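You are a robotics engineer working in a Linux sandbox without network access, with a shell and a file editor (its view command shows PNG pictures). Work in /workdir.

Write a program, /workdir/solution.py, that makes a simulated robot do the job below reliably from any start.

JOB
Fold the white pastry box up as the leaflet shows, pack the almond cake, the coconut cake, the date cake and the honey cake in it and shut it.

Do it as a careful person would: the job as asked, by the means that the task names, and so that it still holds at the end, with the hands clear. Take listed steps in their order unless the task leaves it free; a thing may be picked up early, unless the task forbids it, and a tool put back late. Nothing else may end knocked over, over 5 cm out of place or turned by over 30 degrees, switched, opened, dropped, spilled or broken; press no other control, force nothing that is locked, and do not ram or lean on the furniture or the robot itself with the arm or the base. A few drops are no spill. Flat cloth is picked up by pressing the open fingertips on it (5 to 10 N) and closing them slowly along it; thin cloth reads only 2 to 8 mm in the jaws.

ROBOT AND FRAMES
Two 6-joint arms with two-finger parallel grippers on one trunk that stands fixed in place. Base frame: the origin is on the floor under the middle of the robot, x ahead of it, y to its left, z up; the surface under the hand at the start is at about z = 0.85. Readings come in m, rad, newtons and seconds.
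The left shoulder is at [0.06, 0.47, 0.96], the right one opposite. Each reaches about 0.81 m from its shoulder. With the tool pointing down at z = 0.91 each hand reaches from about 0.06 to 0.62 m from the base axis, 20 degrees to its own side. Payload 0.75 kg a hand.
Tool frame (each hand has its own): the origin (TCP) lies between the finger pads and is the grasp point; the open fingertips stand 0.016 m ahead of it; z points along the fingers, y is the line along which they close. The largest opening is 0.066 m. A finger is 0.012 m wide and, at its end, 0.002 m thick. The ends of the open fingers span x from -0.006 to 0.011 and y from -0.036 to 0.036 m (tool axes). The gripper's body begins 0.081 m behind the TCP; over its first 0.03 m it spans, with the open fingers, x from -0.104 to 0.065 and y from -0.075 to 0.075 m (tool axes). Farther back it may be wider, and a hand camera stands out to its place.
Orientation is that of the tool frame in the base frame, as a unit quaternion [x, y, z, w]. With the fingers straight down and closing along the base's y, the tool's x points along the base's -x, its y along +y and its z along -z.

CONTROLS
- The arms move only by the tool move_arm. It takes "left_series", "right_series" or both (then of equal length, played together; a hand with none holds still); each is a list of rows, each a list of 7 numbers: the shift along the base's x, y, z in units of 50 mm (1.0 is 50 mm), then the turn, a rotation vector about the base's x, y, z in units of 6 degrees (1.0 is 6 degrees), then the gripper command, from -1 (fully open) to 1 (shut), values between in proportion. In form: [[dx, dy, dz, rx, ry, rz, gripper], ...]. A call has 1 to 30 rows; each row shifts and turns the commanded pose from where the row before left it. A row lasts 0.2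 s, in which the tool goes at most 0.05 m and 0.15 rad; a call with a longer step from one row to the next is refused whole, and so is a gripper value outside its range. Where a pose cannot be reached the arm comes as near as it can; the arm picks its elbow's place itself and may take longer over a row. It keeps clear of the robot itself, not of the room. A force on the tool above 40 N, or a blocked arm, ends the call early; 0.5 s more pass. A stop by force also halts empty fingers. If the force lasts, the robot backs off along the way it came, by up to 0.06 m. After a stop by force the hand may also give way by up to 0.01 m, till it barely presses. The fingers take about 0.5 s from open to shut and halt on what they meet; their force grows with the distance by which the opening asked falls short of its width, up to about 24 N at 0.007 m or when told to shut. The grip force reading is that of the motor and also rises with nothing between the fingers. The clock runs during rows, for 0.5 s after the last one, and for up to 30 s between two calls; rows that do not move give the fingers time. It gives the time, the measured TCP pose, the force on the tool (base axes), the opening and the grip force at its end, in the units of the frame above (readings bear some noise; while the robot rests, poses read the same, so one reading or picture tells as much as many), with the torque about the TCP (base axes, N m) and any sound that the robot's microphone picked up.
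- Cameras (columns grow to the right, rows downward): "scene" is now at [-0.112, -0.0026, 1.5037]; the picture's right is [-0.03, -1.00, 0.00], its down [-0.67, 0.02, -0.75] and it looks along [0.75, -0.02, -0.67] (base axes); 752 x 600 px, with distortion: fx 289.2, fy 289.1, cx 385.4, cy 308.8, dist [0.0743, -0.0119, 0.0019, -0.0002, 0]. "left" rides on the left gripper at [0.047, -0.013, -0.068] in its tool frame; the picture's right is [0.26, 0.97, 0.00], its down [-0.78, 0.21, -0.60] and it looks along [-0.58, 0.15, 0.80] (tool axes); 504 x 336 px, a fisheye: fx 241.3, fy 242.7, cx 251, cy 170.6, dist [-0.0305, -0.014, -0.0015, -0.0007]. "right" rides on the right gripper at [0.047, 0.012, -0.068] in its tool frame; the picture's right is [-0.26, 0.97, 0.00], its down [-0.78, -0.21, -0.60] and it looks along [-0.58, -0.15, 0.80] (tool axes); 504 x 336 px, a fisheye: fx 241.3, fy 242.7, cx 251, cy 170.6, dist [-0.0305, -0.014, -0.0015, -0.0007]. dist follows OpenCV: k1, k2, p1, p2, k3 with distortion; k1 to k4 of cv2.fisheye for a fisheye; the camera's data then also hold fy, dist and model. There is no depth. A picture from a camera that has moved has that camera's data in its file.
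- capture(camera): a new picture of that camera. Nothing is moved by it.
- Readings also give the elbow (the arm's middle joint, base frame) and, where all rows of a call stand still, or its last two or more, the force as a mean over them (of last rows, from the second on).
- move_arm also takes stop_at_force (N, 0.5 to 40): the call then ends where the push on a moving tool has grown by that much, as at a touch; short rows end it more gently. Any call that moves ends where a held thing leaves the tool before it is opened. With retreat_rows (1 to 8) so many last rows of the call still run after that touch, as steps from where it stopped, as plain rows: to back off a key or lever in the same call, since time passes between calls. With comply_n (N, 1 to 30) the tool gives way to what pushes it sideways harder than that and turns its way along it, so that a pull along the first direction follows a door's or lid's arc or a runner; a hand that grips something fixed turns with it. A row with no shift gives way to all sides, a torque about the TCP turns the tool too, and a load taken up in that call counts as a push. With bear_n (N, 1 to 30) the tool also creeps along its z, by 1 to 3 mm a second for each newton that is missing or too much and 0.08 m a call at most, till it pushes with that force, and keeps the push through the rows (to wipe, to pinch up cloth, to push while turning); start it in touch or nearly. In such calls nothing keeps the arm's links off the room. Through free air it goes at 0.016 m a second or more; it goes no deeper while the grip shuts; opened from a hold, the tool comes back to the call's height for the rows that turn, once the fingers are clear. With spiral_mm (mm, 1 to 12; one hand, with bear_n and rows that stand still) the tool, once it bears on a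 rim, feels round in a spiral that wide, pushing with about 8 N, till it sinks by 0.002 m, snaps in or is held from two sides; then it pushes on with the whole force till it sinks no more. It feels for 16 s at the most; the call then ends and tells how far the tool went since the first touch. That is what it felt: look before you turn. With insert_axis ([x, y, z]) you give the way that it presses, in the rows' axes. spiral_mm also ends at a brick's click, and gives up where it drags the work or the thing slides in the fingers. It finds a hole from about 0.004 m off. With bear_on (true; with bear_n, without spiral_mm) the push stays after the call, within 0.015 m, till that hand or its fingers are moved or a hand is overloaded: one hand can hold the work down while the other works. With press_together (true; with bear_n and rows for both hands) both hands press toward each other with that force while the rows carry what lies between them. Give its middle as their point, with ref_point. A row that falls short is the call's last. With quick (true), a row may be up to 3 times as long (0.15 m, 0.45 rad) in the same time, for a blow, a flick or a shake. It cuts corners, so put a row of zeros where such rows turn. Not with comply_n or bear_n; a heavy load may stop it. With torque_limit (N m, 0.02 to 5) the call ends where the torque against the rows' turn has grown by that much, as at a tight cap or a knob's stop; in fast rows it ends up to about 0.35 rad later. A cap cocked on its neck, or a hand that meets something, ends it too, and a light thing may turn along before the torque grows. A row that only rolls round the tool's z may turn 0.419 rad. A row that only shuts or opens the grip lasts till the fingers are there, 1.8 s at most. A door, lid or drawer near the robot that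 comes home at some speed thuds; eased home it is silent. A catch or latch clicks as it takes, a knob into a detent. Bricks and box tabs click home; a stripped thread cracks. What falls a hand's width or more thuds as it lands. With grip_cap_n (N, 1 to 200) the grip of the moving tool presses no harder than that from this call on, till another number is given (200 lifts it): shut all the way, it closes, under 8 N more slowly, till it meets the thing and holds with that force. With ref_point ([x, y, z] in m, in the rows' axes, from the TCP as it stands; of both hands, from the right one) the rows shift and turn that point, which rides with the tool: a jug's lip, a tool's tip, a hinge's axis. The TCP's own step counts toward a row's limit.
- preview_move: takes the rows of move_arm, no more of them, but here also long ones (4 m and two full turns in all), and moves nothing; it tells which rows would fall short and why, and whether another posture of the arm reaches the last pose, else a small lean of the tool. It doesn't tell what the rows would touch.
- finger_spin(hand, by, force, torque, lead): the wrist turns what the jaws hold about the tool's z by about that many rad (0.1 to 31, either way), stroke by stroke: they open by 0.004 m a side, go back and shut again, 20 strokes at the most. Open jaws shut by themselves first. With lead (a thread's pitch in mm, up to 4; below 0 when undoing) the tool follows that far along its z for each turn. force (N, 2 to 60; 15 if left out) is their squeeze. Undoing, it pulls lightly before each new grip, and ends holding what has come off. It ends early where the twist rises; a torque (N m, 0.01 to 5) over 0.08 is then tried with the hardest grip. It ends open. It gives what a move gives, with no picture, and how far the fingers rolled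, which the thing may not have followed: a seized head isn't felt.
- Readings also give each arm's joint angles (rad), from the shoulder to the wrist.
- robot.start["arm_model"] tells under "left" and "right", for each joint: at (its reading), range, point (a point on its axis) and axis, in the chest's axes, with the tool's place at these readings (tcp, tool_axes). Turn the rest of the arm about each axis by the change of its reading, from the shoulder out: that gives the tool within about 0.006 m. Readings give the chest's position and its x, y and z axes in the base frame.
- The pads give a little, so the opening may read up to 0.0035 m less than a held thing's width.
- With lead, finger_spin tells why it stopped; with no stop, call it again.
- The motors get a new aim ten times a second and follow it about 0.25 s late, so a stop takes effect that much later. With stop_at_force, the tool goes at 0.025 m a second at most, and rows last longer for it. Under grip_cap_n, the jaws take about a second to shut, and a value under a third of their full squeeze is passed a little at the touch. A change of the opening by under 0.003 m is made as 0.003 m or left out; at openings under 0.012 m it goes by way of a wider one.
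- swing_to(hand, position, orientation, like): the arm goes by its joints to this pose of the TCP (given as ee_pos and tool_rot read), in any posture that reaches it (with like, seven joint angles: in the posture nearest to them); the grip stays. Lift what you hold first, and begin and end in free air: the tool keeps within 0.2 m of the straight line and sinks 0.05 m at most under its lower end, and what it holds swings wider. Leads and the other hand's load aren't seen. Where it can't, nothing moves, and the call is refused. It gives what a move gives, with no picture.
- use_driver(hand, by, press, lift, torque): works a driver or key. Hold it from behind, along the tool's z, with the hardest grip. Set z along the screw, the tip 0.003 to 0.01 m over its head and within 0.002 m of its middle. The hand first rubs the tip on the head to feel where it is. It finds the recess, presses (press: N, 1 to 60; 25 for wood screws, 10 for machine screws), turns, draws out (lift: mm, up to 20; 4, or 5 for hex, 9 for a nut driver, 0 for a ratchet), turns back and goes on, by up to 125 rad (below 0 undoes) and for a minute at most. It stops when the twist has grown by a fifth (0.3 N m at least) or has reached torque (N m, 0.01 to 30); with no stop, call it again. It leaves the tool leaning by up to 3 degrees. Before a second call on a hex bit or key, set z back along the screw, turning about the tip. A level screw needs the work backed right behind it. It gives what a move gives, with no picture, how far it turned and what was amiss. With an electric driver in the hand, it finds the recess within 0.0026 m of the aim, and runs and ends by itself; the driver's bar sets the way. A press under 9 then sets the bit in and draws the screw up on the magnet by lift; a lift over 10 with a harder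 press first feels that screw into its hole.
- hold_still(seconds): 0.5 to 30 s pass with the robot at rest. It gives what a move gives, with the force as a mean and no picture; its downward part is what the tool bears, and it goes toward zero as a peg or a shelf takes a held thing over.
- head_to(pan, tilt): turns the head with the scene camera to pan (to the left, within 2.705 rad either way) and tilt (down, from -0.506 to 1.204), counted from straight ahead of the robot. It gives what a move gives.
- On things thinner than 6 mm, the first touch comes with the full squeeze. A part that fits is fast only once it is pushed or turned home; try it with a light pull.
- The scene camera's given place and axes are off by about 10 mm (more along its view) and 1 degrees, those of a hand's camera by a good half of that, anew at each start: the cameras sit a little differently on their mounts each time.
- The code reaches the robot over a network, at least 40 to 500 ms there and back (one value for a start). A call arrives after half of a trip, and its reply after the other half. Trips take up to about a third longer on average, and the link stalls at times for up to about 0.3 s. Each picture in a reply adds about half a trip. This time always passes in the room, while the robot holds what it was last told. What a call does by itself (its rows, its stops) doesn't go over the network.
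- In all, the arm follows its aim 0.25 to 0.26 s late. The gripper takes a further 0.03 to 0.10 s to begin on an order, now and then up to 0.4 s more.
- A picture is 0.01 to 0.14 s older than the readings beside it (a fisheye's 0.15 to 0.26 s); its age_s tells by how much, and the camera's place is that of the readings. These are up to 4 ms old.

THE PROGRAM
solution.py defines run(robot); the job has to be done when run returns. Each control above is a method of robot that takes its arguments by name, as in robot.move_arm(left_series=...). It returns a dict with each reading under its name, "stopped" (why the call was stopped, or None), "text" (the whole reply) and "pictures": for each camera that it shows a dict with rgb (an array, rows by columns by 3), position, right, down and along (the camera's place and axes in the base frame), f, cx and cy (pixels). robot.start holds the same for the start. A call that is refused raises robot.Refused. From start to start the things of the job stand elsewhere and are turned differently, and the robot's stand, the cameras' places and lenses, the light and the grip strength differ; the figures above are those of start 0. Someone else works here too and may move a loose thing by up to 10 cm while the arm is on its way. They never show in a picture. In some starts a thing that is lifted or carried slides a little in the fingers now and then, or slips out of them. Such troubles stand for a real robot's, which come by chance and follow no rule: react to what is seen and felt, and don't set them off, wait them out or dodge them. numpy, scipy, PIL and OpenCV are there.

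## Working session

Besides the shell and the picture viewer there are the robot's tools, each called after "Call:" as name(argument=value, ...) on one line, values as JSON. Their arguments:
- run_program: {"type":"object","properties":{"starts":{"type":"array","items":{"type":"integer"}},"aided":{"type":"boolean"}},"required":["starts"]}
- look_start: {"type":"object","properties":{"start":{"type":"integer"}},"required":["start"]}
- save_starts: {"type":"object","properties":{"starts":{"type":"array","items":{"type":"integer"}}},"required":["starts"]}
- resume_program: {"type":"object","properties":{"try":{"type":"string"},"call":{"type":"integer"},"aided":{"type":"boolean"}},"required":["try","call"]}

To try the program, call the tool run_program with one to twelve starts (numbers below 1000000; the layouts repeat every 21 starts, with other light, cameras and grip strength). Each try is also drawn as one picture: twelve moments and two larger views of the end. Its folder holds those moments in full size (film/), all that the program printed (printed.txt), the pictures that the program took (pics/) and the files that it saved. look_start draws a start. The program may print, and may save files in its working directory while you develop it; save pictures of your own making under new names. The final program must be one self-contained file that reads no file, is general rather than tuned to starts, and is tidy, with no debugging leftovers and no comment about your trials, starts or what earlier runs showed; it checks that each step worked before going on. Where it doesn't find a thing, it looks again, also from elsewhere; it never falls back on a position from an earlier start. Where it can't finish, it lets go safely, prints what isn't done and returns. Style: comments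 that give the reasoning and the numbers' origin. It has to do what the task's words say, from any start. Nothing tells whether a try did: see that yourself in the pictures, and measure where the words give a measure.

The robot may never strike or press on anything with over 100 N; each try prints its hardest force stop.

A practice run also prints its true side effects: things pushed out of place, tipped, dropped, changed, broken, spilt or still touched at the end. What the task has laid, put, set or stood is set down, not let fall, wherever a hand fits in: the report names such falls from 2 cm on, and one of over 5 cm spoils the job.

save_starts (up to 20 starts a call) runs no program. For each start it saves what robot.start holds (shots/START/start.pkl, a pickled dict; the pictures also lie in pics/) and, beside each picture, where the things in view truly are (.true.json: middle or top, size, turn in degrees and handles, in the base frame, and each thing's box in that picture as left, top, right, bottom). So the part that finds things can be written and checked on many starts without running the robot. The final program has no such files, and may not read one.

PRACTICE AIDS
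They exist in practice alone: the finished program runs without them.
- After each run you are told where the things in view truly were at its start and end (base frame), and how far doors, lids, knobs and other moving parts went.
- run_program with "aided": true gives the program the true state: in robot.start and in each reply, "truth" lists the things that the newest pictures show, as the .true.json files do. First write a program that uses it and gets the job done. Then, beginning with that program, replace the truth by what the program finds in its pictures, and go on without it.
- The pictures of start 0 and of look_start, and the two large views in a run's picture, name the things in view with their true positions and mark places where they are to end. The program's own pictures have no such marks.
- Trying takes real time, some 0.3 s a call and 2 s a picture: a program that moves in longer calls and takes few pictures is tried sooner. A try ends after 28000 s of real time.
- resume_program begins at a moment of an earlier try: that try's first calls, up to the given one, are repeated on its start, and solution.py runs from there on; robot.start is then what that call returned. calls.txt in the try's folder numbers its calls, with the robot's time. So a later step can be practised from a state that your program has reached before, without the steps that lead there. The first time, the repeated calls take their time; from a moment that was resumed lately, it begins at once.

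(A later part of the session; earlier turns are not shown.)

```bash
cd /workdir; cat dev/p1_geom.py dev/p2_box.py
```

```text
import numpy as np
import cv2
from scipy.ndimage import gaussian_filter1d, map_coordinates
from scipy.spatial.transform import Rotation

DEG = np.pi / 180
X, Y, Z = np.eye(3)
HANDS = ("left", "right")
TABLE = 0.85


# ---------------------------------------------------------------- rigid motions

def unit(v):
    v = np.asarray(v, float)
    return v / np.linalg.norm(v, axis=-1, keepdims=True)


def turn(rotvec):
    return cv2.Rodrigues(np.asarray(rotvec, float))[0]


def rotvec(R):
    return Rotation.from_matrix(R).as_rotvec()


def pose(R=np.eye(3), p=(0, 0, 0)):
    T = np.eye(4)
    T[:3, :3], T[:3, 3] = R, p
    return T


def inverse(T):
    return pose(T[:3, :3].T, -T[:3, :3].T @ T[:3, 3])


def apply(T, points):
    return np.asarray(points, float) @ T[:3, :3].T + T[:3, 3]


def about(point, axis, angle):
    R = turn(np.asarray(axis, float) * angle)
    return pose(R, point - R @ point)


def nudge(six):
    return pose(turn(six[3:6]), six[:3])


def blend(A, B, t):
    R = turn(t * rotvec(B[:3, :3] @ A[:3, :3].T)) @ A[:3, :3]
    return pose(R, (1 - t) * A[:3, 3] + t * B[:3, 3])


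def wrap(a):
    return (a + np.pi) % (2 * np.pi) - np.pi


# ---------------------------------------------------------------- the arm's joints

# Measured over free moves, to 1 mm at the tool: each joint's lag from friction, and its sag for
# the level reach of upper arm (per m), forearm (per m) and hand (per unit of its axis).
FRICTION = np.array([0.33, 0.49, 0.47, 0.16, 0.12, 0.29]) * DEG
SAG = np.array([[0, 0, 0], [2.7, 2.1, 0.26], [0, 1.8, 0], [0, 0, 0.53], [0, 0, 0.42], [0, 0, 0]]) * DEG
STIFFNESS = np.array([80, 400, 350, 80, 80, 15.0])    # N m per rad, roughly


class Chain:
    """The six joints of one arm, from robot.start["arm_model"] (its third entry is a dummy)."""

    def __init__(self, model, chest):
        real = [0, 1, 3, 4, 5, 6]
        self.at = np.array(model["at"])[real]
        self.range = np.array(model["range"])[real]
        self.point = np.array(model["point"])[real] + chest
        self.axis = unit(np.array(model["axis"])[real])
        axes = Rotation.from_matrix(np.array(model["tool_axes"]).T).as_matrix()
        self.tool = pose(axes, np.array(model["tcp"]) + chest)

    def links(self, q):
        """The tool's pose, and a point on each joint's axis and that axis."""
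        T, points, axes = np.eye(4), [], []
        for point, axis, angle in zip(self.point, self.axis, q - self.at):
            points.append(apply(T, point))
            axes.append(T[:3, :3] @ axis)
            T = T @ about(point, axis, angle)
        return T @ self.tool, np.array(points), np.array(axes)

    def forward(self, q):
        """The tool's pose, and its shift and turn for each joint's radian."""
        T, points, axes = self.links(q)
        return T, np.vstack([np.cross(axes, T[:3, 3] - points).T, axes.T])

    def sag(self, q):
        """By how much each joint hangs behind its command under the arm's weight."""
        T, points, axes = self.links(q)
        levers = np.array([points[2] - points[1], points[4] - points[2], T[:3, 2]])
        return (SAG * np.cross(axes[:, None], levers)[..., 2]).sum(1)

    def solve(self, T, q):
        """Joint angles near q for the pose T, and the distance that is left (m)."""
        for _ in range(40):
            now, J = self.forward(q)
            miss = np.r_[T[:3, 3] - now[:3, 3], 0.2 * rotvec(T[:3, :3] @ now[:3, :3].T)]
            if np.linalg.norm(miss) < 2e-5:
                break
            J[3:] *= 0.2
            step = np.linalg.solve(J.T @ J + 1e-5 * np.eye(6), J.T @ miss)
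            q = np.clip(q + step * min(1, 0.4 / np.abs(step).max()), *self.range.T)
        return q, np.linalg.norm(miss)


# ---------------------------------------------------------------- cameras

def given_pose(pic):
    R = Rotation.from_matrix(np.array([pic["right"], pic["down"], pic["along"]]).T).as_matrix()
    return pose(R, pic["position"])


def project(pic, camera, points):
    """Pixels of base-frame points, for a camera that stands at the pose `camera`."""
    x, y, z = apply(inverse(camera), np.atleast_2d(points)).T
    k = pic["dist"]
    if pic["model"] == "fisheye":
        r = np.hypot(x, y) + 1e-12
        a = np.minimum(np.arctan2(r, z), 1.6)
        scale = a * (1 + k[0] * a**2 + k[1] * a**4 + k[2] * a**6 + k[3] * a**8) / r
        x, y = x * scale, y * scale
    else:
        x, y = x / np.maximum(z, 1e-3), y / np.maximum(z, 1e-3)
        r2 = x * x + y * y
        capped = np.minimum(r2, 4.0)
        scale = 1 + k[0] * capped + k[1] * capped**2 + k[4] * capped**3
        x, y = (x * scale + 2 * k[2] * x * y + k[3] * (r2 + 2 * x * x),
                y * scale + k[2] * (r2 + 2 * y * y) + 2 * k[3] * x * y)
    return np.c_[pic["f"] * x + pic["cx"], pic["fy"] * y + pic["cy"]]


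def rays(pic, camera, pixels):
    K = np.array([[pic["f"], 0, pic["cx"]], [0, pic["fy"], pic["cy"]], [0, 0, 1.0]])
    undo = cv2.fisheye.undistortPoints if pic["model"] == "fisheye" else cv2.undistortPoints
    flat = undo(np.asarray(pixels, float).reshape(-1, 1, 2), K, np.array(pic["dist"], float))[:, 0]
    return unit(np.c_[flat, np.ones(len(flat))] @ camera[:3, :3].T)


def plan_view(pic, camera, frame, us, vs, image=None):
    """The picture as it lies on the x-y plane of `frame`: columns at us, rows at vs."""
    u, v = np.meshgrid(us, vs)
    px = project(pic, camera, apply(frame, np.c_[u.ravel(), v.ravel(), np.zeros(u.size)]))
    px = px.astype(np.float32).reshape(u.shape + (2,))
    return cv2.remap(pic["rgb"] if image is None else image, px[..., 0], px[..., 1], cv2.INTER_LINEAR)


# ---------------------------------------------------------------- the box
# Box frame: origin on the table under the middle of the floor panel, u to the right,
# v toward the lid, w up. All sizes were measured on the flat blank.

CARD = 0.0028                      # thickness; the creases lie in the middle of it
HALF_U, HALF_V = 0.0865, 0.0765    # floor panel, middle to crease
WALL = 0.0455                      # crease to rim
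EAR_V = 0.0731                     # the ears' creases
LID_U, LID_V, TUCK_V = 0.0826, 0.1222, 0.265
ROLL_V = (-0.1214, -0.1283)        # the two creases of the front wall's top


def mirrored(half):
    return half + [(-u, v) for u, v in half[::-1]]


def build_panels():
    """name: (parent, a point on the crease, the axis that folds it up, convex outline)."""
    rim = HALF_U + WALL
    panels = {
        "floor": (None, (0, 0), X, mirrored([(HALF_U, -HALF_V), (HALF_U, HALF_V)])),
        "front": ("floor", (0, -HALF_V), -X, mirrored([(HALF_U, ROLL_V[0]), (HALF_U, -HALF_V)])),
        "top": ("front", (0, ROLL_V[0]), -X, mirrored([(0.0835, ROLL_V[1]), (0.0835, ROLL_V[0])])),
        "inner": ("top", (0, ROLL_V[1]), -X, mirrored([(0.0815, -0.172), (0.0835, ROLL_V[1])])),
        "back": ("floor", (0, HALF_V), X, mirrored([(HALF_U, HALF_V), (HALF_U, LID_V)])),
        "lid": ("back", (0, LID_V), X, mirrored([(LID_U, LID_V), (LID_U, TUCK_V)])),
        "tuck": ("lid", (0, TUCK_V), X, mirrored([(0.0765, TUCK_V), (0.0655, 0.302)])),
    }
    halves = {
        "side": ("floor", (HALF_U, 0), -Y,
                 [(HALF_U, -EAR_V), (rim, -EAR_V), (rim, EAR_V), (HALF_U, EAR_V)]),
        "front ear": ("side", (0.11, -EAR_V), -X,
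                      [(0.0895, -0.1324), (0.12, -0.1324), (0.1304, -0.112), (0.1304, -EAR_V),
                       (0.0895, -EAR_V)]),
        "back ear": ("side", (0.11, EAR_V), X,
                     [(0.0895, EAR_V), (0.1304, EAR_V), (0.1304, 0.105), (0.12, 0.1256),
                      (0.0895, 0.1256)]),
        "wing": ("lid", (LID_U, 0.19), -Y,
                 [(LID_U, 0.128), (0.093, 0.132), (0.103, 0.141), (0.112, 0.154), (0.12, 0.17),
                  (0.12, 0.244), (LID_U, 0.2575)]),
    }
    for which, s in (("left", -1), ("right", 1)):
        for name, (parent, (u, v), axis, outline) in halves.items():
            parent = f"{which} side" if parent == "side" else parent
            panels[f"{which} {name}"] = (parent, (s * u, v), axis * (1, s, 1),
                                         [(s * a, b) for a, b in outline[::s]])
    return panels


PANELS = build_panels()
NAMES = list(PANELS)
FLAPS = NAMES[1:]
OUTLINES = [np.array(PANELS[name][3]) for name in NAMES]
CUT, CREASE = 0, 1


def panel_poses(angles):
    """For each panel, the map from its place in the flat blank (w = 0 mid-card) to the box frame."""
    poses = {"floor": pose(p=(0, 0, CARD / 2))}
    for name, angle in zip(FLAPS, angles):
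        parent, point, axis, _ = PANELS[name]
        poses[name] = poses[parent] @ about(np.r_[point, 0.0], axis, angle)
    return poses


def depth_inside(outline, points):
    """How far flat points lie inside a counter-clockwise convex outline."""
    along = unit(np.roll(outline, -1, 0) - outline)
    inward = np.c_[-along[:, 1], along[:, 0]]
    return (points @ inward.T - (outline * inward).sum(1)).min(-1)


def build_marks(step=0.005):
    """Points on the cut edges and creases: panel, kind, place, and the way out of the panel."""
    marks = []
    for k, name in enumerate(NAMES):
        lines = list(zip(OUTLINES[k], np.roll(OUTLINES[k], -1, 0)))
        if name == "floor":    # the two slots for the tabs, drawn clockwise as they are holes
            for u0, u1 in ((0.029, 0.066), (-0.066, -0.029)):
                slot = np.array([(u0, -0.0725), (u0, -0.068), (u1, -0.068), (u1, -0.0725)])
                lines += zip(slot, np.roll(slot, -1, 0))
        for a, b in lines:
            n = max(1, int(np.linalg.norm(b - a) / step))
            out = unit([b[1] - a[1], a[0] - b[0]])
            for point in a + np.outer((np.arange(n) + 0.5) / n, b - a):
                if name == "inner" and out[1] < -0.9 and 0.031 < abs(point[0]) < 0.064:
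                    point = point + 0.003 * out    # the tabs
                beyond = [NAMES[j] for j, o in enumerate(OUTLINES)
                          if j != k and depth_inside(o, point + 0.001 * out) > 0]
                if not beyond:
                    marks.append((k, CUT, *point, *out))
                elif beyond[0] == PANELS[name][0]:
                    marks.append((k, CREASE, *point, *out))
    marks = np.array(marks)
    zero = np.zeros(len(marks))
    return marks[:, 0].astype(int), marks[:, 1].astype(int), np.c_[marks[:, 2:4], zero], np.c_[marks[:, 4:6], zero]


MARK_PANEL, MARK_KIND, MARK_PLACE, MARK_OUT = build_marks()


def lineage(name):
    return [] if name == "floor" else [name] + lineage(PANELS[name][0])


CARRIES = np.array([[flap in lineage(name) for flap in FLAPS] for name in NAMES])


def hidden(poses, eye, points, own):
    """Which box-frame points have another panel between them and the eye."""
    covered = np.zeros(len(points), bool)
    for k, name in enumerate(NAMES):
        back = inverse(poses[name])
        e, p = apply(back, eye), apply(back, points)
        crossing = (e[2] * p[:, 2] < 0) & (np.abs(p[:, 2]) > 0.4 * CARD) & (own != k)
        if crossing.any():
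            t = e[2] / (e[2] - p[crossing, 2])
            through = e[:2] + t[:, None] * (p[crossing, :2] - e[:2])
            covered[crossing] |= depth_inside(OUTLINES[k], through) > -0.001
    return covered


class Photo:
    """One picture, with what is needed to look for the box's edges in it."""

    def __init__(self, pic):
        self.pic = pic
        self.grey = pic["rgb"].astype(np.float32).mean(2)
        # The robot is black and a fisheye's corners are too: no card is to be found there.
        dark = cv2.GaussianBlur(self.grey, (0, 0), 1.2) < 0.36 * np.percentile(self.grey, 92)
        dark = cv2.morphologyEx(dark.astype(np.uint8), cv2.MORPH_OPEN, np.ones((5, 5), np.uint8))
        dark[[0, -1]] = dark[:, [0, -1]] = 1
        self.blind = cv2.dilate(dark, np.ones((7, 7), np.uint8)).astype(np.float32)

    def sample(self, image, px):
        px = px.astype(np.float32)
        return cv2.remap(image, px[..., 0], px[..., 1], cv2.INTER_LINEAR, borderMode=cv2.BORDER_REPLICATE)

    def marks(self, camera, angles):
        """The marks in sight of a camera (box frame): indices, pixels, normals, and the pixels'
        motion along the normals for a small move of the box and for each flap's angle."""
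        poses = panel_poses(angles)
        T = np.array([poses[name] for name in NAMES])[MARK_PANEL]
        eye, face = camera[:3, 3], T[:, :3, 2]
        points = np.einsum("nij,nj->ni", T[:, :3, :3], MARK_PLACE) + T[:, :3, 3]
        out = np.einsum("nij,nj->ni", T[:, :3, :3], MARK_OUT)
        facing = (unit(eye - points) * face).sum(1)
        points = points + np.sign(facing)[:, None] * face * CARD / 2
        px = project(self.pic, camera, points)
        keep = (self.sample(self.blind, px[None])[0] < 0.5) & (np.abs(facing) > 0.12)
        keep &= (points - eye) @ camera[:3, 2] > 0.01
        keep[keep] = ~hidden(poses, eye, points[keep], MARK_PANEL[keep])
        index = np.flatnonzero(keep)
        points, px, out, face = points[index], px[index], out[index], face[index]
        slope = np.stack([project(self.pic, camera, points + 1e-4 * e) - px for e in (X, Y, Z)], -1) / 1e-4
        along = unit(np.einsum("nij,nj->ni", slope, np.cross(face, out)))
        normal = np.c_[-along[:, 1], along[:, 0]]
        normal *= np.sign(np.einsum("ni,nij,nj->n", normal, slope, out))[:, None]
        g = np.einsum("ni,nij->nj", normal, slope)
        J = [g, np.cross(points, g)]
        for j, name in enumerate(FLAPS):
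            parent, point, axis, _ = PANELS[name]
            swing = np.cross(poses[parent][:3, :3] @ axis, points - apply(poses[parent], np.r_[point, 0]))
            J.append(((swing * g).sum(1) * CARRIES[MARK_PANEL[index], j])[:, None])
        return index, px, normal, np.hstack(J)

    def candidates(self, index, px, normal, angles, reach):
        """For each mark the four best edges of its kind along its normal: offsets and merits."""
        s = np.arange(-reach - 3, reach + 3.01, 0.5)
        line = px[:, None] + s[:, None] * normal[:, None]
        along = np.c_[normal[:, 1], -normal[:, 0]][:, None]
        profile = np.mean([self.sample(self.grey, line + k * along) for k in (-2, -1, 0, 1, 2)], 0)
        fall = -gaussian_filter1d(profile, 1.8, order=1, mode="nearest") * 5
        furrow = gaussian_filter1d(profile, 3.6, order=2, mode="nearest") * 45
        bent = np.abs(np.r_[0, angles][MARK_PANEL[index]]) > 15 * DEG
        crease = (MARK_KIND[index] == CREASE)[:, None]
        # A cut edge mostly falls from white card to a darker ground; a flat crease is a
        # dark furrow, a bent one a step either way.
        merit = np.where(crease, np.where(bent[:, None], 0.5 * np.abs(fall), furrow),
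                         np.maximum(fall, -0.25 * fall))
        offset, strength = peaks(merit * (self.sample(self.blind, line) < 0.5), s)
        return offset, strength**2 / (strength**2 + 25)

    def fit(self, camera, angles, prior, rng):
        """Match the model to the picture. `prior` is the covariance of (box move, flap angles).
        Gives that change, the information about it, and the share of marks that found an edge."""
        root = np.linalg.cholesky(prior + 1e-12 * np.eye(len(prior)))
        z, spread = np.zeros(len(prior)), 1.0
        for stage in range(5):
            y = root @ z
            index, px, normal, J = self.marks(inverse(nudge(y)) @ camera, angles + y[6:])
            if len(index) < 25:
                return None
            A = J @ root
            sigma = np.percentile(np.linalg.norm(A, axis=1), 85) * spread
            reach = int(np.clip(3 * sigma, 4, 45))
            offset, merit = self.candidates(index, px, normal, angles + y[6:], reach)
            step = np.zeros(len(z))
            if reach > 4:
                step = search(A, offset, merit, z, spread, sigma, reach, rng)
            for width in (2.0, 1.5, 1.0, 1.0):
                miss = offset - (A @ step)[:, None]
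                match = merit * np.exp(-0.5 * (miss / width) ** 2)
                weight = match / (match.sum(1, keepdims=True) + 0.1)
                # Neighbouring marks err together, so each counts as good to 2 px only.
                w = weight.sum(1) / 2.0**2
                step = step + np.linalg.solve(A.T @ (w[:, None] * A) + np.eye(len(z)),
                                              A.T @ (weight * miss).sum(1) / 2.0**2 - z - step)
            z = z + step
            spread *= 0.35
            if stage and reach <= 4:
                break
        return root @ z, J.T @ (w[:, None] * J), index, match.max(1)


def peaks(profiles, s):
    """Places and heights of the four highest peaks in each row, sampled at the offsets s."""
    inner = profiles[:, 1:-1]
    heights = np.where((inner > profiles[:, :-2]) & (inner >= profiles[:, 2:]), np.maximum(inner, 0), 0)
    heights[:, :4] = heights[:, -4:] = 0
    best = np.argsort(-heights, axis=1)[:, :4]
    rows = np.arange(len(profiles))[:, None]
    a, b, c = (profiles[rows, best + k] for k in range(3))
    places = s[best + 1] + 0.25 * (a - c) / np.minimum(a - 2 * b + c, -1e-6)
    return np.where(heights[rows, best] > 0, places, 0), heights[rows, best]


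def search(A, offset, merit, z, spread, sigma, reach, rng):
    """Cross-entropy search for the step that lays most marks on edges, from blurred to sharp."""
    grid = np.arange(-reach - 1, reach + 1.01, 0.5)
    rows = np.arange(len(A)) * len(grid)
    mean, root = np.zeros(len(z)), spread * np.eye(len(z))
    for width in np.geomspace(max(0.45 * min(sigma, 15), 1.5), 1.3, 6):
        table = (merit[..., None] * np.exp(-0.5 * ((grid - offset[..., None]) / width) ** 2)).max(1)
        table[:, [0, -1]] = 0
        steps = mean + rng.standard_normal((700, len(z))) @ root.T
        steps[0] = mean
        cells = np.clip(np.rint((steps @ A.T - grid[0]) * 2), 0, len(grid) - 1).astype(int)
        score = table.ravel()[cells + rows].sum(1) - 0.7 * ((z + steps) ** 2).sum(1)
        elite = steps[np.argsort(-score)[:40]]
        mean = elite.mean(0)
        root = np.linalg.cholesky(np.cov(elite.T) + 0.08 * root @ root.T)
    return mean
```

```bash
cd /workdir; cat dev/p3_belief.py dev/p4_motion.py dev/dbg.py dev/xh.py dev/x4.py
```

```text
# ---------------------------------------------------------------- what is known, and how well

TIP = np.array([0.004, 0.0, 0.016])    # the middle between the fingertips, in tool axes
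JAW = 1.035                            # the fingertips' true gap for each metre of the reading


def finger_marks(opening):
    """Points and directions on the three edges that outline each finger for its hand camera."""
    half = opening / JAW / 2
    edges = [((0.0086, half + 0.0019, 0.016), (0.206, 0.422, -1), np.linspace(0.003, 0.028, 12)),
             ((-0.001, half - 0.0004, 0.016), (-0.355, 0.095, -1), np.linspace(0.003, 0.045, 14)),
             ((0.0086, half - 0.0004, 0.016), (-1, 0, 0), np.linspace(0.0024, 0.0072, 5))]
    marks = [(TIP + JAW * ((np.array(p) + t * np.array(d)) * (1, s, 1) - TIP), unit(d) * (1, s, 1),
              (0.006, s * (half + 0.003), -0.004))
             for s in (1, -1) for p, d, ts in edges for t in ts]
    return map(np.array, zip(*marks))


def fit_mount(photo, mount, opening, rng):
    """Shift the camera on its hand till the black fingers lie where the picture shows them."""
    points, directions, cores = finger_marks(opening)
    pic, shift, sd = photo.pic, np.zeros(3), 0.006
    for reach, spread in ((45, 1), (20, 0.35), (6, 0.1), (3, 0), (3, 0)):
        camera = pose(p=shift) @ mount
        px = project(pic, camera, points)
        along = unit(project(pic, camera, points + 1e-3 * directions) - px)
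        normal = np.c_[-along[:, 1], along[:, 0]]
        normal *= np.sign(((px - project(pic, camera, cores)) * normal).sum(1))[:, None]
        A = np.stack([((project(pic, camera, points - 1e-4 * e) - px) * normal).sum(1) for e in (X, Y, Z)], 1) * sd / 1e-4
        s = np.arange(-reach - 3, reach + 3.01, 0.5)
        profile = photo.sample(photo.grey, px[:, None] + s[:, None] * normal[:, None])
        rise = gaussian_filter1d(profile, 1.8, order=1, mode="nearest") * 5 * (np.roll(profile, 5, 1) < 110)
        offset, strength = peaks(rise, s)
        merit = strength**2 / (strength**2 + 400)
        if spread:
            shift = shift + sd * search(A, offset, merit, shift / sd, spread, 15 * spread, reach, rng)
        else:
            w = merit[:, 0] / (1 + offset[:, 0] ** 2)
            shift = shift + sd * np.linalg.solve(A.T @ (w[:, None] * A) + np.eye(3), A.T @ (w * offset[:, 0]))
    return pose(p=shift) @ mount, w.mean()


class Belief:
    """A Kalman filter over the robot's errors and the box's state, fed with pictures of the box.

    Each arm has fixed errors of its joints' zeros, a smaller part that changes with the
    posture, and a lean of its camera. The head camera has a fixed error of its own."""

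    ZERO = {"left": slice(0, 6), "right": slice(6, 12)}
    WANDER = {"left": slice(12, 18), "right": slice(18, 24)}
    LEAN = {"left": slice(24, 30), "right": slice(30, 36), "scene": slice(36, 42)}
    BOX, ANGLES = slice(42, 45), slice(45, 45 + len(FLAPS))
    WANDER_SD = np.array([0.2, 0.2, 0.25, 0.3, 0.35, 0.3]) * DEG

    def __init__(self, start):
        chest = np.array(start["chest position"])
        self.chain = {h: Chain(start["arm_model"][h], chest) for h in HANDS}
        self.given_mount = {h: inverse(read_pose(start, h)) @ given_pose(start["pictures"][h]) for h in HANDS}
        self.mount = {}
        self.q = {h: self.chain[h].at for h in HANDS}
        self.rng = np.random.default_rng(0)
        self.x = np.zeros(45 + len(FLAPS))
        zero, lean = np.array([1.5, 1.2, 1.5, 2.5, 2.5, 2.5]) * DEG, [0.0008] * 3 + [0.006] * 3
        sd = np.r_[zero, zero, self.WANDER_SD, self.WANDER_SD, lean, lean, 0.007, 0.007, 0.012, [DEG] * 3,
                   0.02, 0.02, 0.08, np.full(len(FLAPS), 0.2 * DEG)]
        self.P = np.diag(sd**2)

    def read(self, h, tool, near):
        """Take in a hand's pose as the motors read it."""
        q = self.chain[h].solve(tool, near)[0]
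        # What changes with the posture is forgotten over about 0.6 rad of travel.
        keep = np.ones(len(self.x))
        keep[self.WANDER[h]] = np.exp(-np.linalg.norm((q - self.q[h]) * (1, 1, 1, 0.6, 0.6, 0.3)) / 0.6)
        self.x *= keep
        self.P *= np.outer(keep, keep)
        self.P[self.WANDER[h], self.WANDER[h]] += np.diag((1 - keep[self.WANDER[h]] ** 2) * self.WANDER_SD**2)
        self.q[h] = q

    def error(self, h, x=None):
        x = self.x if x is None else x
        return x[self.ZERO[h]] + x[self.WANDER[h]]

    def tool(self, h, x=None):
        return self.chain[h].forward(self.q[h] + self.error(h, x))[0]

    def box(self, x=None):
        bx, by, yaw = (self.x if x is None else x)[self.BOX]
        return pose(turn(yaw * Z), (bx, by, TABLE))

    def angles(self):
        return self.x[self.ANGLES].copy()

    def angle(self, flap):
        return self.x[self.ANGLES][FLAPS.index(flap)]

    def camera(self, name, pic, x=None):
        x = self.x if x is None else x
        if name == "scene":
            return given_pose(pic) @ nudge(x[self.LEAN[name]])
        # The fingers fix the camera but for a turn about their tips.
        return self.tool(name, x) @ pose(p=TIP) @ nudge(x[self.LEAN[name]]) @ pose(p=-TIP) @ self.mount[name]

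    def assume(self, where, value, sd):
        """Replace some of the state by a new value that owes nothing to the rest."""
        self.x[where] = value
        self.P[where, :] = self.P[:, where] = 0
        index = np.arange(len(self.x))[where]
        self.P[index, index] = np.square(sd)

    def assume_angle(self, flap, degrees, sd):
        self.assume(self.ANGLES.start + FLAPS.index(flap), degrees * DEG, sd * DEG)

    def doubt_box(self, shift, yaw):
        self.P[self.BOX, self.BOX] += np.diag([shift, shift, yaw * DEG]) ** 2

    def see(self, name, photo, least=0.4):
        """Take in one picture. Gives the share of the marks in sight that met an edge."""
        def relative(x):
            return inverse(self.box(x)) @ self.camera(name, photo.pic, x)

        def change(x):
            D = seen_from @ inverse(relative(x))
            return np.r_[D[:3, 3], rotvec(D[:3, :3]), x[self.ANGLES] - self.x[self.ANGLES]]

        seen_from = relative(self.x)
        H = np.zeros((6 + len(FLAPS), len(self.x)))
        H[6:, self.ANGLES] = np.eye(len(FLAPS))
        parts = [self.LEAN[name], self.BOX] + ([] if name == "scene" else [self.ZERO[name], self.WANDER[name]])
        for i in np.r_[tuple(parts)]:
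            H[:, i] = change(self.x + 1e-5 * np.eye(len(self.x))[i]) / 1e-5
        S = H @ self.P @ H.T + np.diag(np.r_[[0.0004] * 3, [0.003] * 3, np.zeros(len(FLAPS))] ** 2)
        found = photo.fit(seen_from, self.angles(), S, self.rng)
        if found is None:
            return 0.0
        y, information, index, match = found
        if match.mean() >= least:
            K = self.P @ H.T @ np.linalg.inv(S)
            target = y
            for _ in range(3):
                x = self.x + K @ target
                target = y + H @ (x - self.x) - change(x)
            self.x = x
            self.P = self.P - K @ (S - np.linalg.inv(np.linalg.inv(S) + information)) @ K.T
            self.P = (self.P + self.P.T) / 2
        return match.mean()


def read_pose(reply, h):
    return pose(Rotation.from_quat(reply[h + "_tool_rot"]).as_matrix(), reply[h + "_ee_pos"])


# ---------------------------------------------------------------- moving the hands

OPEN = 0.066 * JAW


class Trouble(Exception):
    """A step cannot be done or did not work."""


def hand_at(tip, z, y):
    """The tool pose with the fingertips' middle at `tip`, fingers along z, closing along about y."""
    z = unit(z)
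    x = unit(np.cross(y, z))
    R = np.array([x, np.cross(z, x), z]).T
    return pose(R, np.asarray(tip, float) - R @ TIP)


def difference(A, B):
    """The shift and turn that lead from pose B to pose A."""
    return np.r_[A[:3, 3] - B[:3, 3], rotvec(A[:3, :3] @ B[:3, :3].T)]


class Step:
    """One row: a true pose of the tool, the jaws' opening, and the force to press with there."""

    def __init__(self, T, gap=None, push=(0, 0, 0)):
        self.T, self.gap, self.push = T, gap, np.array(push, float)


class Arm:
    """Turns true poses into rows, with a lead that makes up for sag and friction."""

    def __init__(self, h, belief):
        self.h, self.belief, self.chain = h, belief, belief.chain[h]
        self.gap, self.way = OPEN, np.zeros(6)
        self.rebase(0.002)
        q = belief.q[h]
        self.sent = self.chain.forward(q + self.chain.sag(q))[0]

    def rebase(self, doubt):
        """After a stop the robot commands about the pose that it measures."""
        self.sent = self.chain.forward(self.belief.q[self.h])[0]
        self.doubt, self.last = doubt, None

    def joints(self, poses):
        """True joint angles along the poses, followed on from the present posture."""
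        q, out = self.belief.q[self.h] + self.belief.error(self.h), []
        for T in poses:
            q, left = self.chain.solve(T, q)
            if left > 0.002:
                raise Trouble(f"the {self.h} hand does not reach {np.round(T[:3, 3], 3)}")
            out.append(q)
        return out

    def line(self, goals, stride, swing):
        """Steps on straight lines through the goals, one for each row."""
        steps, last = [], self.last or Step(self.belief.tool(self.h), self.gap)
        for goal in goals:
            goal = goal if isinstance(goal, Step) else Step(goal)
            goal = Step(goal.T, last.gap if goal.gap is None else goal.gap, goal.push)
            d = difference(goal.T, last.T)
            n = max(1, int(np.ceil(max(np.linalg.norm(d[:3]) / stride, np.linalg.norm(d[3:]) / swing) - 1e-6)))
            steps += [Step(blend(last.T, goal.T, t), goal.gap, last.push + t * (goal.push - last.push))
                      for t in np.arange(1, n + 1) / n]
            last = goal
        return steps

    def rows(self, steps):
        rows, error = [], self.belief.error(self.h)
        reached = self.belief.q[self.h] if self.last is None else self.wanted
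        for step, q in zip(steps, self.joints([step.T for step in steps])):
            q = q - error
            q = q + self.chain.forward(q)[1][:3].T @ step.push / STIFFNESS
            self.way = np.clip(self.way + (q - reached) / (0.1 * DEG), -1, 1)
            reached = q
            goal = self.chain.forward(q + self.chain.sag(q) + FRICTION * self.way)[0]
            d = difference(goal, self.sent)
            n = int(max(np.linalg.norm(d[:3]) / 0.049, np.linalg.norm(d[3:]) / 0.147)) + 1
            rows += [np.r_[d[:3] / 0.05 / n, d[3:] / (6 * DEG) / n, 1 - 2 * step.gap / OPEN].tolist()] * n
            self.sent = goal
        self.last, self.wanted, self.gap = steps[-1], reached, steps[-1].gap
        return rows

    def learn(self):
        """In free air, what the hand misses by beyond its scatter of 1 mm is an error in `sent`."""
        miss = difference(self.chain.forward(self.belief.q[self.h])[0], self.chain.forward(self.wanted)[0])
        variance = self.doubt**2 + 0.0004**2
        gain = variance / (variance + 0.001**2)
        self.sent = pose(turn(gain * miss[3:]) @ self.sent[:3, :3], self.sent[:3, 3] + gain * miss[:3])
        self.doubt = np.sqrt((1 - gain) * variance)
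        return miss


class Hands:
    """Moves the hands to true poses (as the belief has them) and takes the pictures."""

    def __init__(self, robot):
        self.robot = robot
        self.belief = Belief(robot.start)
        self.note(robot.start)
        self.arm = {h: Arm(h, self.belief) for h in HANDS}

    def note(self, reply):
        self.reply = reply
        for h in HANDS:
            self.belief.read(h, read_pose(reply, h), np.array(reply[h + "_joint angles"])[[0, 1, 3, 4, 5, 6]])
        return reply

    def tool(self, h):
        return self.belief.tool(h)

    def tip(self, h):
        return apply(self.tool(h), TIP)

    def aim(self, h):
        return self.tool(h) if self.arm[h].last is None else self.arm[h].last.T

    def force(self, h):
        return np.array(self.reply.get(h + "_mean force", self.reply[h + "_ft_force"]))

    def opening(self, h):
        return self.reply[h + "_opening"] * JAW

    def photo(self, name):
        pic = self.robot.capture(camera=name)["pictures"][name]
        if name in HANDS:    # the hand may have crept since its last reading
            self.belief.read(name, given_pose(pic) @ inverse(self.belief.given_mount[name]), self.belief.q[name])
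        return Photo(pic)

    def move(self, goals, stride=0.038, swing=0.12, rest=0, free=True, **options):
        """Go through the goals ({hand: poses or steps}). Gives the reason of a stop, or None."""
        steps = {h: self.arm[h].line(goals[h], stride, swing) for h in goals}
        for h in steps:
            self.arm[h].joints([step.T for step in steps[h]])
        series = {h: self.arm[h].rows(steps[h]) for h in steps}
        n = max(map(len, series.values())) + rest
        for h in series:
            series[h] += [[0.0] * 6 + series[h][-1][6:]] * (n - len(series[h]))
        for i in range(0, n, 30):
            reply = self.note(self.robot.move_arm(**{h + "_series": series[h][i:i + 30] for h in series}, **options))
            if reply["stopped"]:
                break
        self.missed = {}
        for h in series:
            if reply["stopped"] or "bear_n" in options:
                self.arm[h].rebase(0.01)
            elif free and not steps[h][-1].push.any():
                self.missed[h] = self.arm[h].learn()
        return reply["stopped"]

    def go(self, h, *goals, **options):
        return self.move({h: goals}, **options)


import pickle, os
LOG = []
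OUT = open('out.txt', 'w')
def things(reply):
    return {t["name"].replace("white pastry box ", ""): t for t in reply.get("truth", [])}
def brief(reply):
    t = things(reply)
    b = t.get("white pastry box")
    s = f"box {round(b['centre'][0] * 1000)},{round(b['centre'][1] * 1000)},{b['yaw']:.0f}" + (f" tilt {b['tilt']} " if b['tilt'] else " ") if b else ""
    return s + " ".join(f"{''.join(w[0] for w in n.split()) if ' ' in n else n}={v['now']:.0f}" for n, v in sorted(t.items()) if "now" in v and abs(v["now"]) > 1.4)
class Spy:
    def __init__(self, robot):
        self.robot, self.start, self.n, self.Refused = robot, robot.start, 0, robot.Refused
    def __getattr__(self, name):
        def call(**kw):
            r = getattr(self.robot, name)(**kw)
            self.n += 1
            LOG.append((self.n, name, kw, {k: v for k, v in r.items()}))
            return r
        return call
def vec(v, n=1): return ",".join(f"{x:.{n}f}" for x in v)
def say(H, what, h=None):
    s = f"[{H.robot.n} t={H.reply['time']:.0f}] {what}"
    if h:
        B = inverse(H.belief.box())
        s += f" tip {vec(apply(B, H.tip(h)) * 1000)}"
        s += f" off {vec((apply(B, H.tip(h)) - apply(B @ H.aim(h), TIP)) * 1000)}"
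        s += f" F {vec(B[:3, :3] @ H.force(h), 0)} op {H.opening(h) * 1000:.1f} gf {H.reply[h + '_finger_force']}"
    extra = [l for l in H.reply["text"].split("\n") if not l.startswith(("left_", "right_", "time", "chest", "head", "left j", "right j", "taken"))]
    print(s, brief(LOG[-1][3] if LOG else H.reply), extra if extra else "", flush=True, file=OUT)
def flatten(o):
    if type(o).__module__ not in ("builtins", "numpy") and type(o).__name__ in globals() and hasattr(o, "__dict__"):
        return ("OBJ", type(o).__name__, {k: flatten(v) for k, v in o.__dict__.items() if k != "robot"})
    if type(o) is dict: return {k: flatten(v) for k, v in o.items()}
    if type(o) is list: return [flatten(v) for v in o]
    return o
def inflate(o):
    if type(o) is tuple and len(o) == 3 and isinstance(o[0], str) and o[0] == "OBJ":
        c = globals()[o[1]]; x = c.__new__(c); x.__dict__.update({k: inflate(v) for k, v in o[2].items()}); return x
    if type(o) is dict: return {k: inflate(v) for k, v in o.items()}
    if type(o) is list: return [inflate(v) for v in o]
    return o
def save(H, name, extra=None):
    pickle.dump((H.robot.n, flatten(H), flatten(extra)), open(f"{name}.pkl", "wb"))
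    print("checkpoint", name, "call", H.robot.n)
def restore(robot, path):
    n, H, extra = pickle.load(open(path, "rb"))
    H = inflate(H); H.robot = robot; robot.n = n
    return H, inflate(extra)
def dump():
    pickle.dump([(n, a, k, {x: y for x, y in r.items() if x != "pictures"}) for n, a, k, r in LOG], open("log.pkl", "wb"))
def note(*a): print(*a, file=OUT, flush=True)
def start_number():
    return int(os.environ.get("START") or os.getcwd().split("start")[-1].split("_")[0])
def run(robot):
    robot = Spy(robot)
    pickle.dump({k: v for k, v in robot.start.items() if k != "pictures"}, open("start.pkl", "wb"))
    try: work(robot)
    finally: dump()

def tilted(u, v):
    return unit([np.tan(u * DEG), np.tan(v * DEG), -1])

def see(H, name, tag=""):
    ph = H.photo(name); b = H.belief
    if name != "scene" and name not in b.mount:
        b.mount[name], w = fit_mount(ph, b.given_mount[name], H.opening(name), b.rng)
    m = b.see(name, ph)
    say(H, f"see {name} {tag} match {m:.2f} est {vec(b.x[b.BOX] * (1000, 1000, 1 / DEG))} ")

def cheat(H):
    b = H.belief; t = things(LOG[-1][3]); x = t.get("white pastry box")
    if x: b.assume(b.BOX, [x["centre"][0], x["centre"][1], x["yaw"] * DEG], [0.0005, 0.0005, 0.005])
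    for n, v in t.items():
        n = {"front wall": "front", "wall top": "top", "inner wall": "inner", "back wall": "back"}.get(n, n.replace("lid wing", "wing"))
        if n in FLAPS: b.assume_angle(n, v["now"], 0.7)


def work(robot):
    H = Hands(robot); b = H.belief; variant = start_number() // 21
    t = things(robot.start)["white pastry box"]
    b.assume(b.BOX, [t["centre"][0], t["centre"][1], t["yaw"] * DEG], [0.001, 0.001, 0.005])
    def at(u, v, w, z, y): return b.box() @ hand_at((u, v, w), z, y)
    def F(*f): return b.box()[:3, :3] @ np.array(f, float)
    b.see("scene", Photo(robot.start["pictures"]["scene"]))
    H.move({"left": [at(-0.05, -0.04, 0.14, tilted(0, 0), -X)], "right": [at(0.2, -0.05, 0.12, tilted(-20, 0), -X)]}); see(H, "left"); see(H, "right")
    H.move({"left": [at(-0.11, -0.03, 0.04, tilted(0, 0), -X)], "right": [at(0.06, -0.02, 0.05, tilted(-40, 15), -X)]}); see(H, "left"); see(H, "right")
    L = "left"; angle = lambda n: things(LOG[-1][3]).get(n, {"now": -1})["now"]
    def pad(u, w, tilt, gap, v=0):
        z = tilted(tilt, 0); y = hand_at((0, 0, 0), z, -X)[:3, 1]
        return at(*(np.array([u, v, w]) - y * gap / 2), z, -X)
    def edge(a, r=WALL): return -HALF_U - r * np.cos(a * DEG), CARD / 2 + r * np.sin(a * DEG)
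    def hold(u=0.0, v=0.0):
        T = at(u, v, 0.0045, tilted(-41, 15), -X)
        H.go("right", Step(pose(p=0.015 * Z) @ T, 0.0))
        H.go("right", T, Step(T, push=(0, 0, -12)), stride=0.01); say(H, "hold", "right")
    if variant in (0, 1):
        H.go("right", at(0.15, -0.02, 0.08, tilted(-40, 15), -X))
        H.go(L, pad(-0.138, 0.008, 3.2, OPEN)); say(H, "over", L)
        H.go(L, pad(-0.138, 0, 3.2, OPEN), Step(pad(-0.136, 0, 3.2, OPEN), push=(0, 0, -2)), Step(pad(-0.131, 0, 3.2, OPEN), push=(0, 0, -2)), stride=0.003); say(H, "in", L)
        def pinch(a, d, gap, N=14):
            e = np.array(edge(a)) - (0, 0.0012); inner = np.array([-HALF_U + d, CARD]); c = inner - e
            return Step(pad(*e, np.arctan2(c[1], c[0]) / DEG, np.linalg.norm(c)), gap, (0, 0, -N))
        H.go(L, pinch(0, 0.022, OPEN), rest=1); say(H, "pressed", L)
        if variant == 0:
            H.go(L, pinch(0, 0.020, 0.064), rest=2); say(H, "pinch", L)
            for part in ([(3, .02, .064), (6, .018, .0607), (10, .017, .0607)], [(14, .016, .0573), (19, .015, .0573), (24, .014, .0573)], [(30, .012, .054), (37, .011, .054), (44, .01, .0505), (50, .009, .0505)]):
                H.go(L, *[pinch(*p) for p in part]); say(H, f"lift {part[-1][0]}", L)
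        else:
            H.go(L, pinch(0, 0.021, 0.0), grip_cap_n=5); say(H, "pinch", L)
            for part in ([3, 6, 10], [14, 19, 24], [30, 37, 44, 50]):
                H.go(L, *[pinch(a, 0.02 - a * 0.0002, 0.0) for a in part]); say(H, f"lift {part[-1]}", L)
        H.photo(L)
        H.go(L, Step(pose(p=0.005 * Z) @ H.aim(L), OPEN), rest=2, free=False, grip_cap_n=200); say(H, "opened", L)
        H.go(L, pose(p=0.05 * Z) @ H.aim(L)); say(H, "free", L); cheat(H)
        H.go(L, Step(pad(-0.15, 0.07, 30, 0.04), 0.04))
        hold(0.02)
        H.go(L, Step(pad(-0.15, 0.005, 30, 0.04), 0.04)); say(H, "beside", L)
    if variant in (2, 3):
        tilt, gap, force = (10, 0.04, 4.0) if variant == 2 else (25, 0.04, 4.0)
        dw = 0.0024 * np.sin(tilt * DEG)
        H.go(L, Step(pad(-0.140, 0.012, tilt, gap), gap))
        hold(0.02)
        T = pad(-0.138, dw, tilt, gap)
        H.go(L, T, Step(T, push=(0, 0, -3)), stride=0.004); say(H, "down", L)
        T = pad(-0.132, dw, tilt, gap)
        H.go(L, Step(T, push=(0, 0, -3)), Step(T, push=F(force, 0, -2)), stride=0.003, rest=2); say(H, "in", L); H.photo(L)
        for part in ([2, 4, 6], [9, 12, 15], [19, 23, 27], [31, 35, 40]):
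            H.go(L, *[Step(pad(edge(a)[0], edge(a)[1] - 0.0014 + dw, tilt, gap), push=F(force * np.cos(a * DEG), 0, -force * np.sin(a * DEG) * 0.6)) for a in part]); say(H, f"arc {part[-1]}", L)
        H.photo(L)
        H.go(L, pad(*edge(45, 0.034), 35, gap), stride=0.004, swing=0.06, free=False); say(H, "under", L)
    if variant == 4:
        H.go("right", at(0.15, -0.05, 0.10, tilted(-40, 15), -X))
        T = at(0, 0.0, 0.0028, tilted(0, 0), -X)
        H.go(L, pose(p=0.01 * Z) @ T); H.go(L, T, Step(T, push=(0, 0, -14)), stride=0.004, rest=2); say(H, "down", L)
        H.go(L, Step(pose(p=(-0.045, -0.055, 0)) @ T, push=(0, 0, -14)), stride=0.01, rest=2); say(H, "dragged", L)
        H.go(L, pose(p=0.05 * Z) @ H.aim(L)); cheat(H)
        gap = 0.03; z = tilted(0, 45)
        def front(v, w): return at(*(np.array([-0.02, v, w]) - hand_at((0, 0, 0), z, -Y)[:3, 1] * gap / 2), z, -Y)
        H.go(L, Step(front(-0.182, 0.03), gap)); see(H, L); H.go(L, front(-0.178, -0.007), stride=0.01); say(H, "below", L); H.photo(L)
        H.go(L, front(-0.165, -0.007), front(-0.163, 0.012), stride=0.004, free=False); say(H, "lift", L); H.photo(L)
        for top in (25, 45, 70, 90, 110):
            H.go(L, *[front(-HALF_V - r * np.cos(a * DEG), r * np.sin(a * DEG)) for a in range(15, top + 1, 10) for r in [max(0.036, 0.085 - 0.002 * (a - 15))]], stride=0.015, free=False); say(H, f"front {top}", L)
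            H.go(L, front(-0.125, 0.008), stride=0.015, free=False); say(H, "released", L)
        H.note(robot.hold_still(seconds=5)); say(H, "later"); H.photo("right")
        H.go(L, front(-0.2, 0.03), front(-0.2, 0.12)); H.photo("scene"); say(H, "end")
        return
    for top in (45, 60, 90, 110, 130):
        H.go(L, *[pad(*edge(a, 0.034), 35, H.arm[L].gap) for a in range(30, top + 1, 10)], pad(*edge(top, 0.034), 35, H.arm[L].gap), stride=0.012, free=False); say(H, f"arc {top}", L)
        if angle("left side") < 10: break
        if top == 110: H.photo(L)
        H.go(L, pad(*edge(max(20, top - 60), 0.034), 35, H.arm[L].gap), stride=0.015, free=False); say(H, "released")
    H.note(robot.hold_still(seconds=5)); say(H, "later"); H.photo(L)
    H.move({L: [pose(p=(0, 0.05, 0.0)) @ H.aim(L), pose(p=(0, 0.05, 0.08)) @ H.aim(L)], "right": [pose(p=0.08 * Z) @ H.aim("right")]}); H.photo("scene"); say(H, "end")
```

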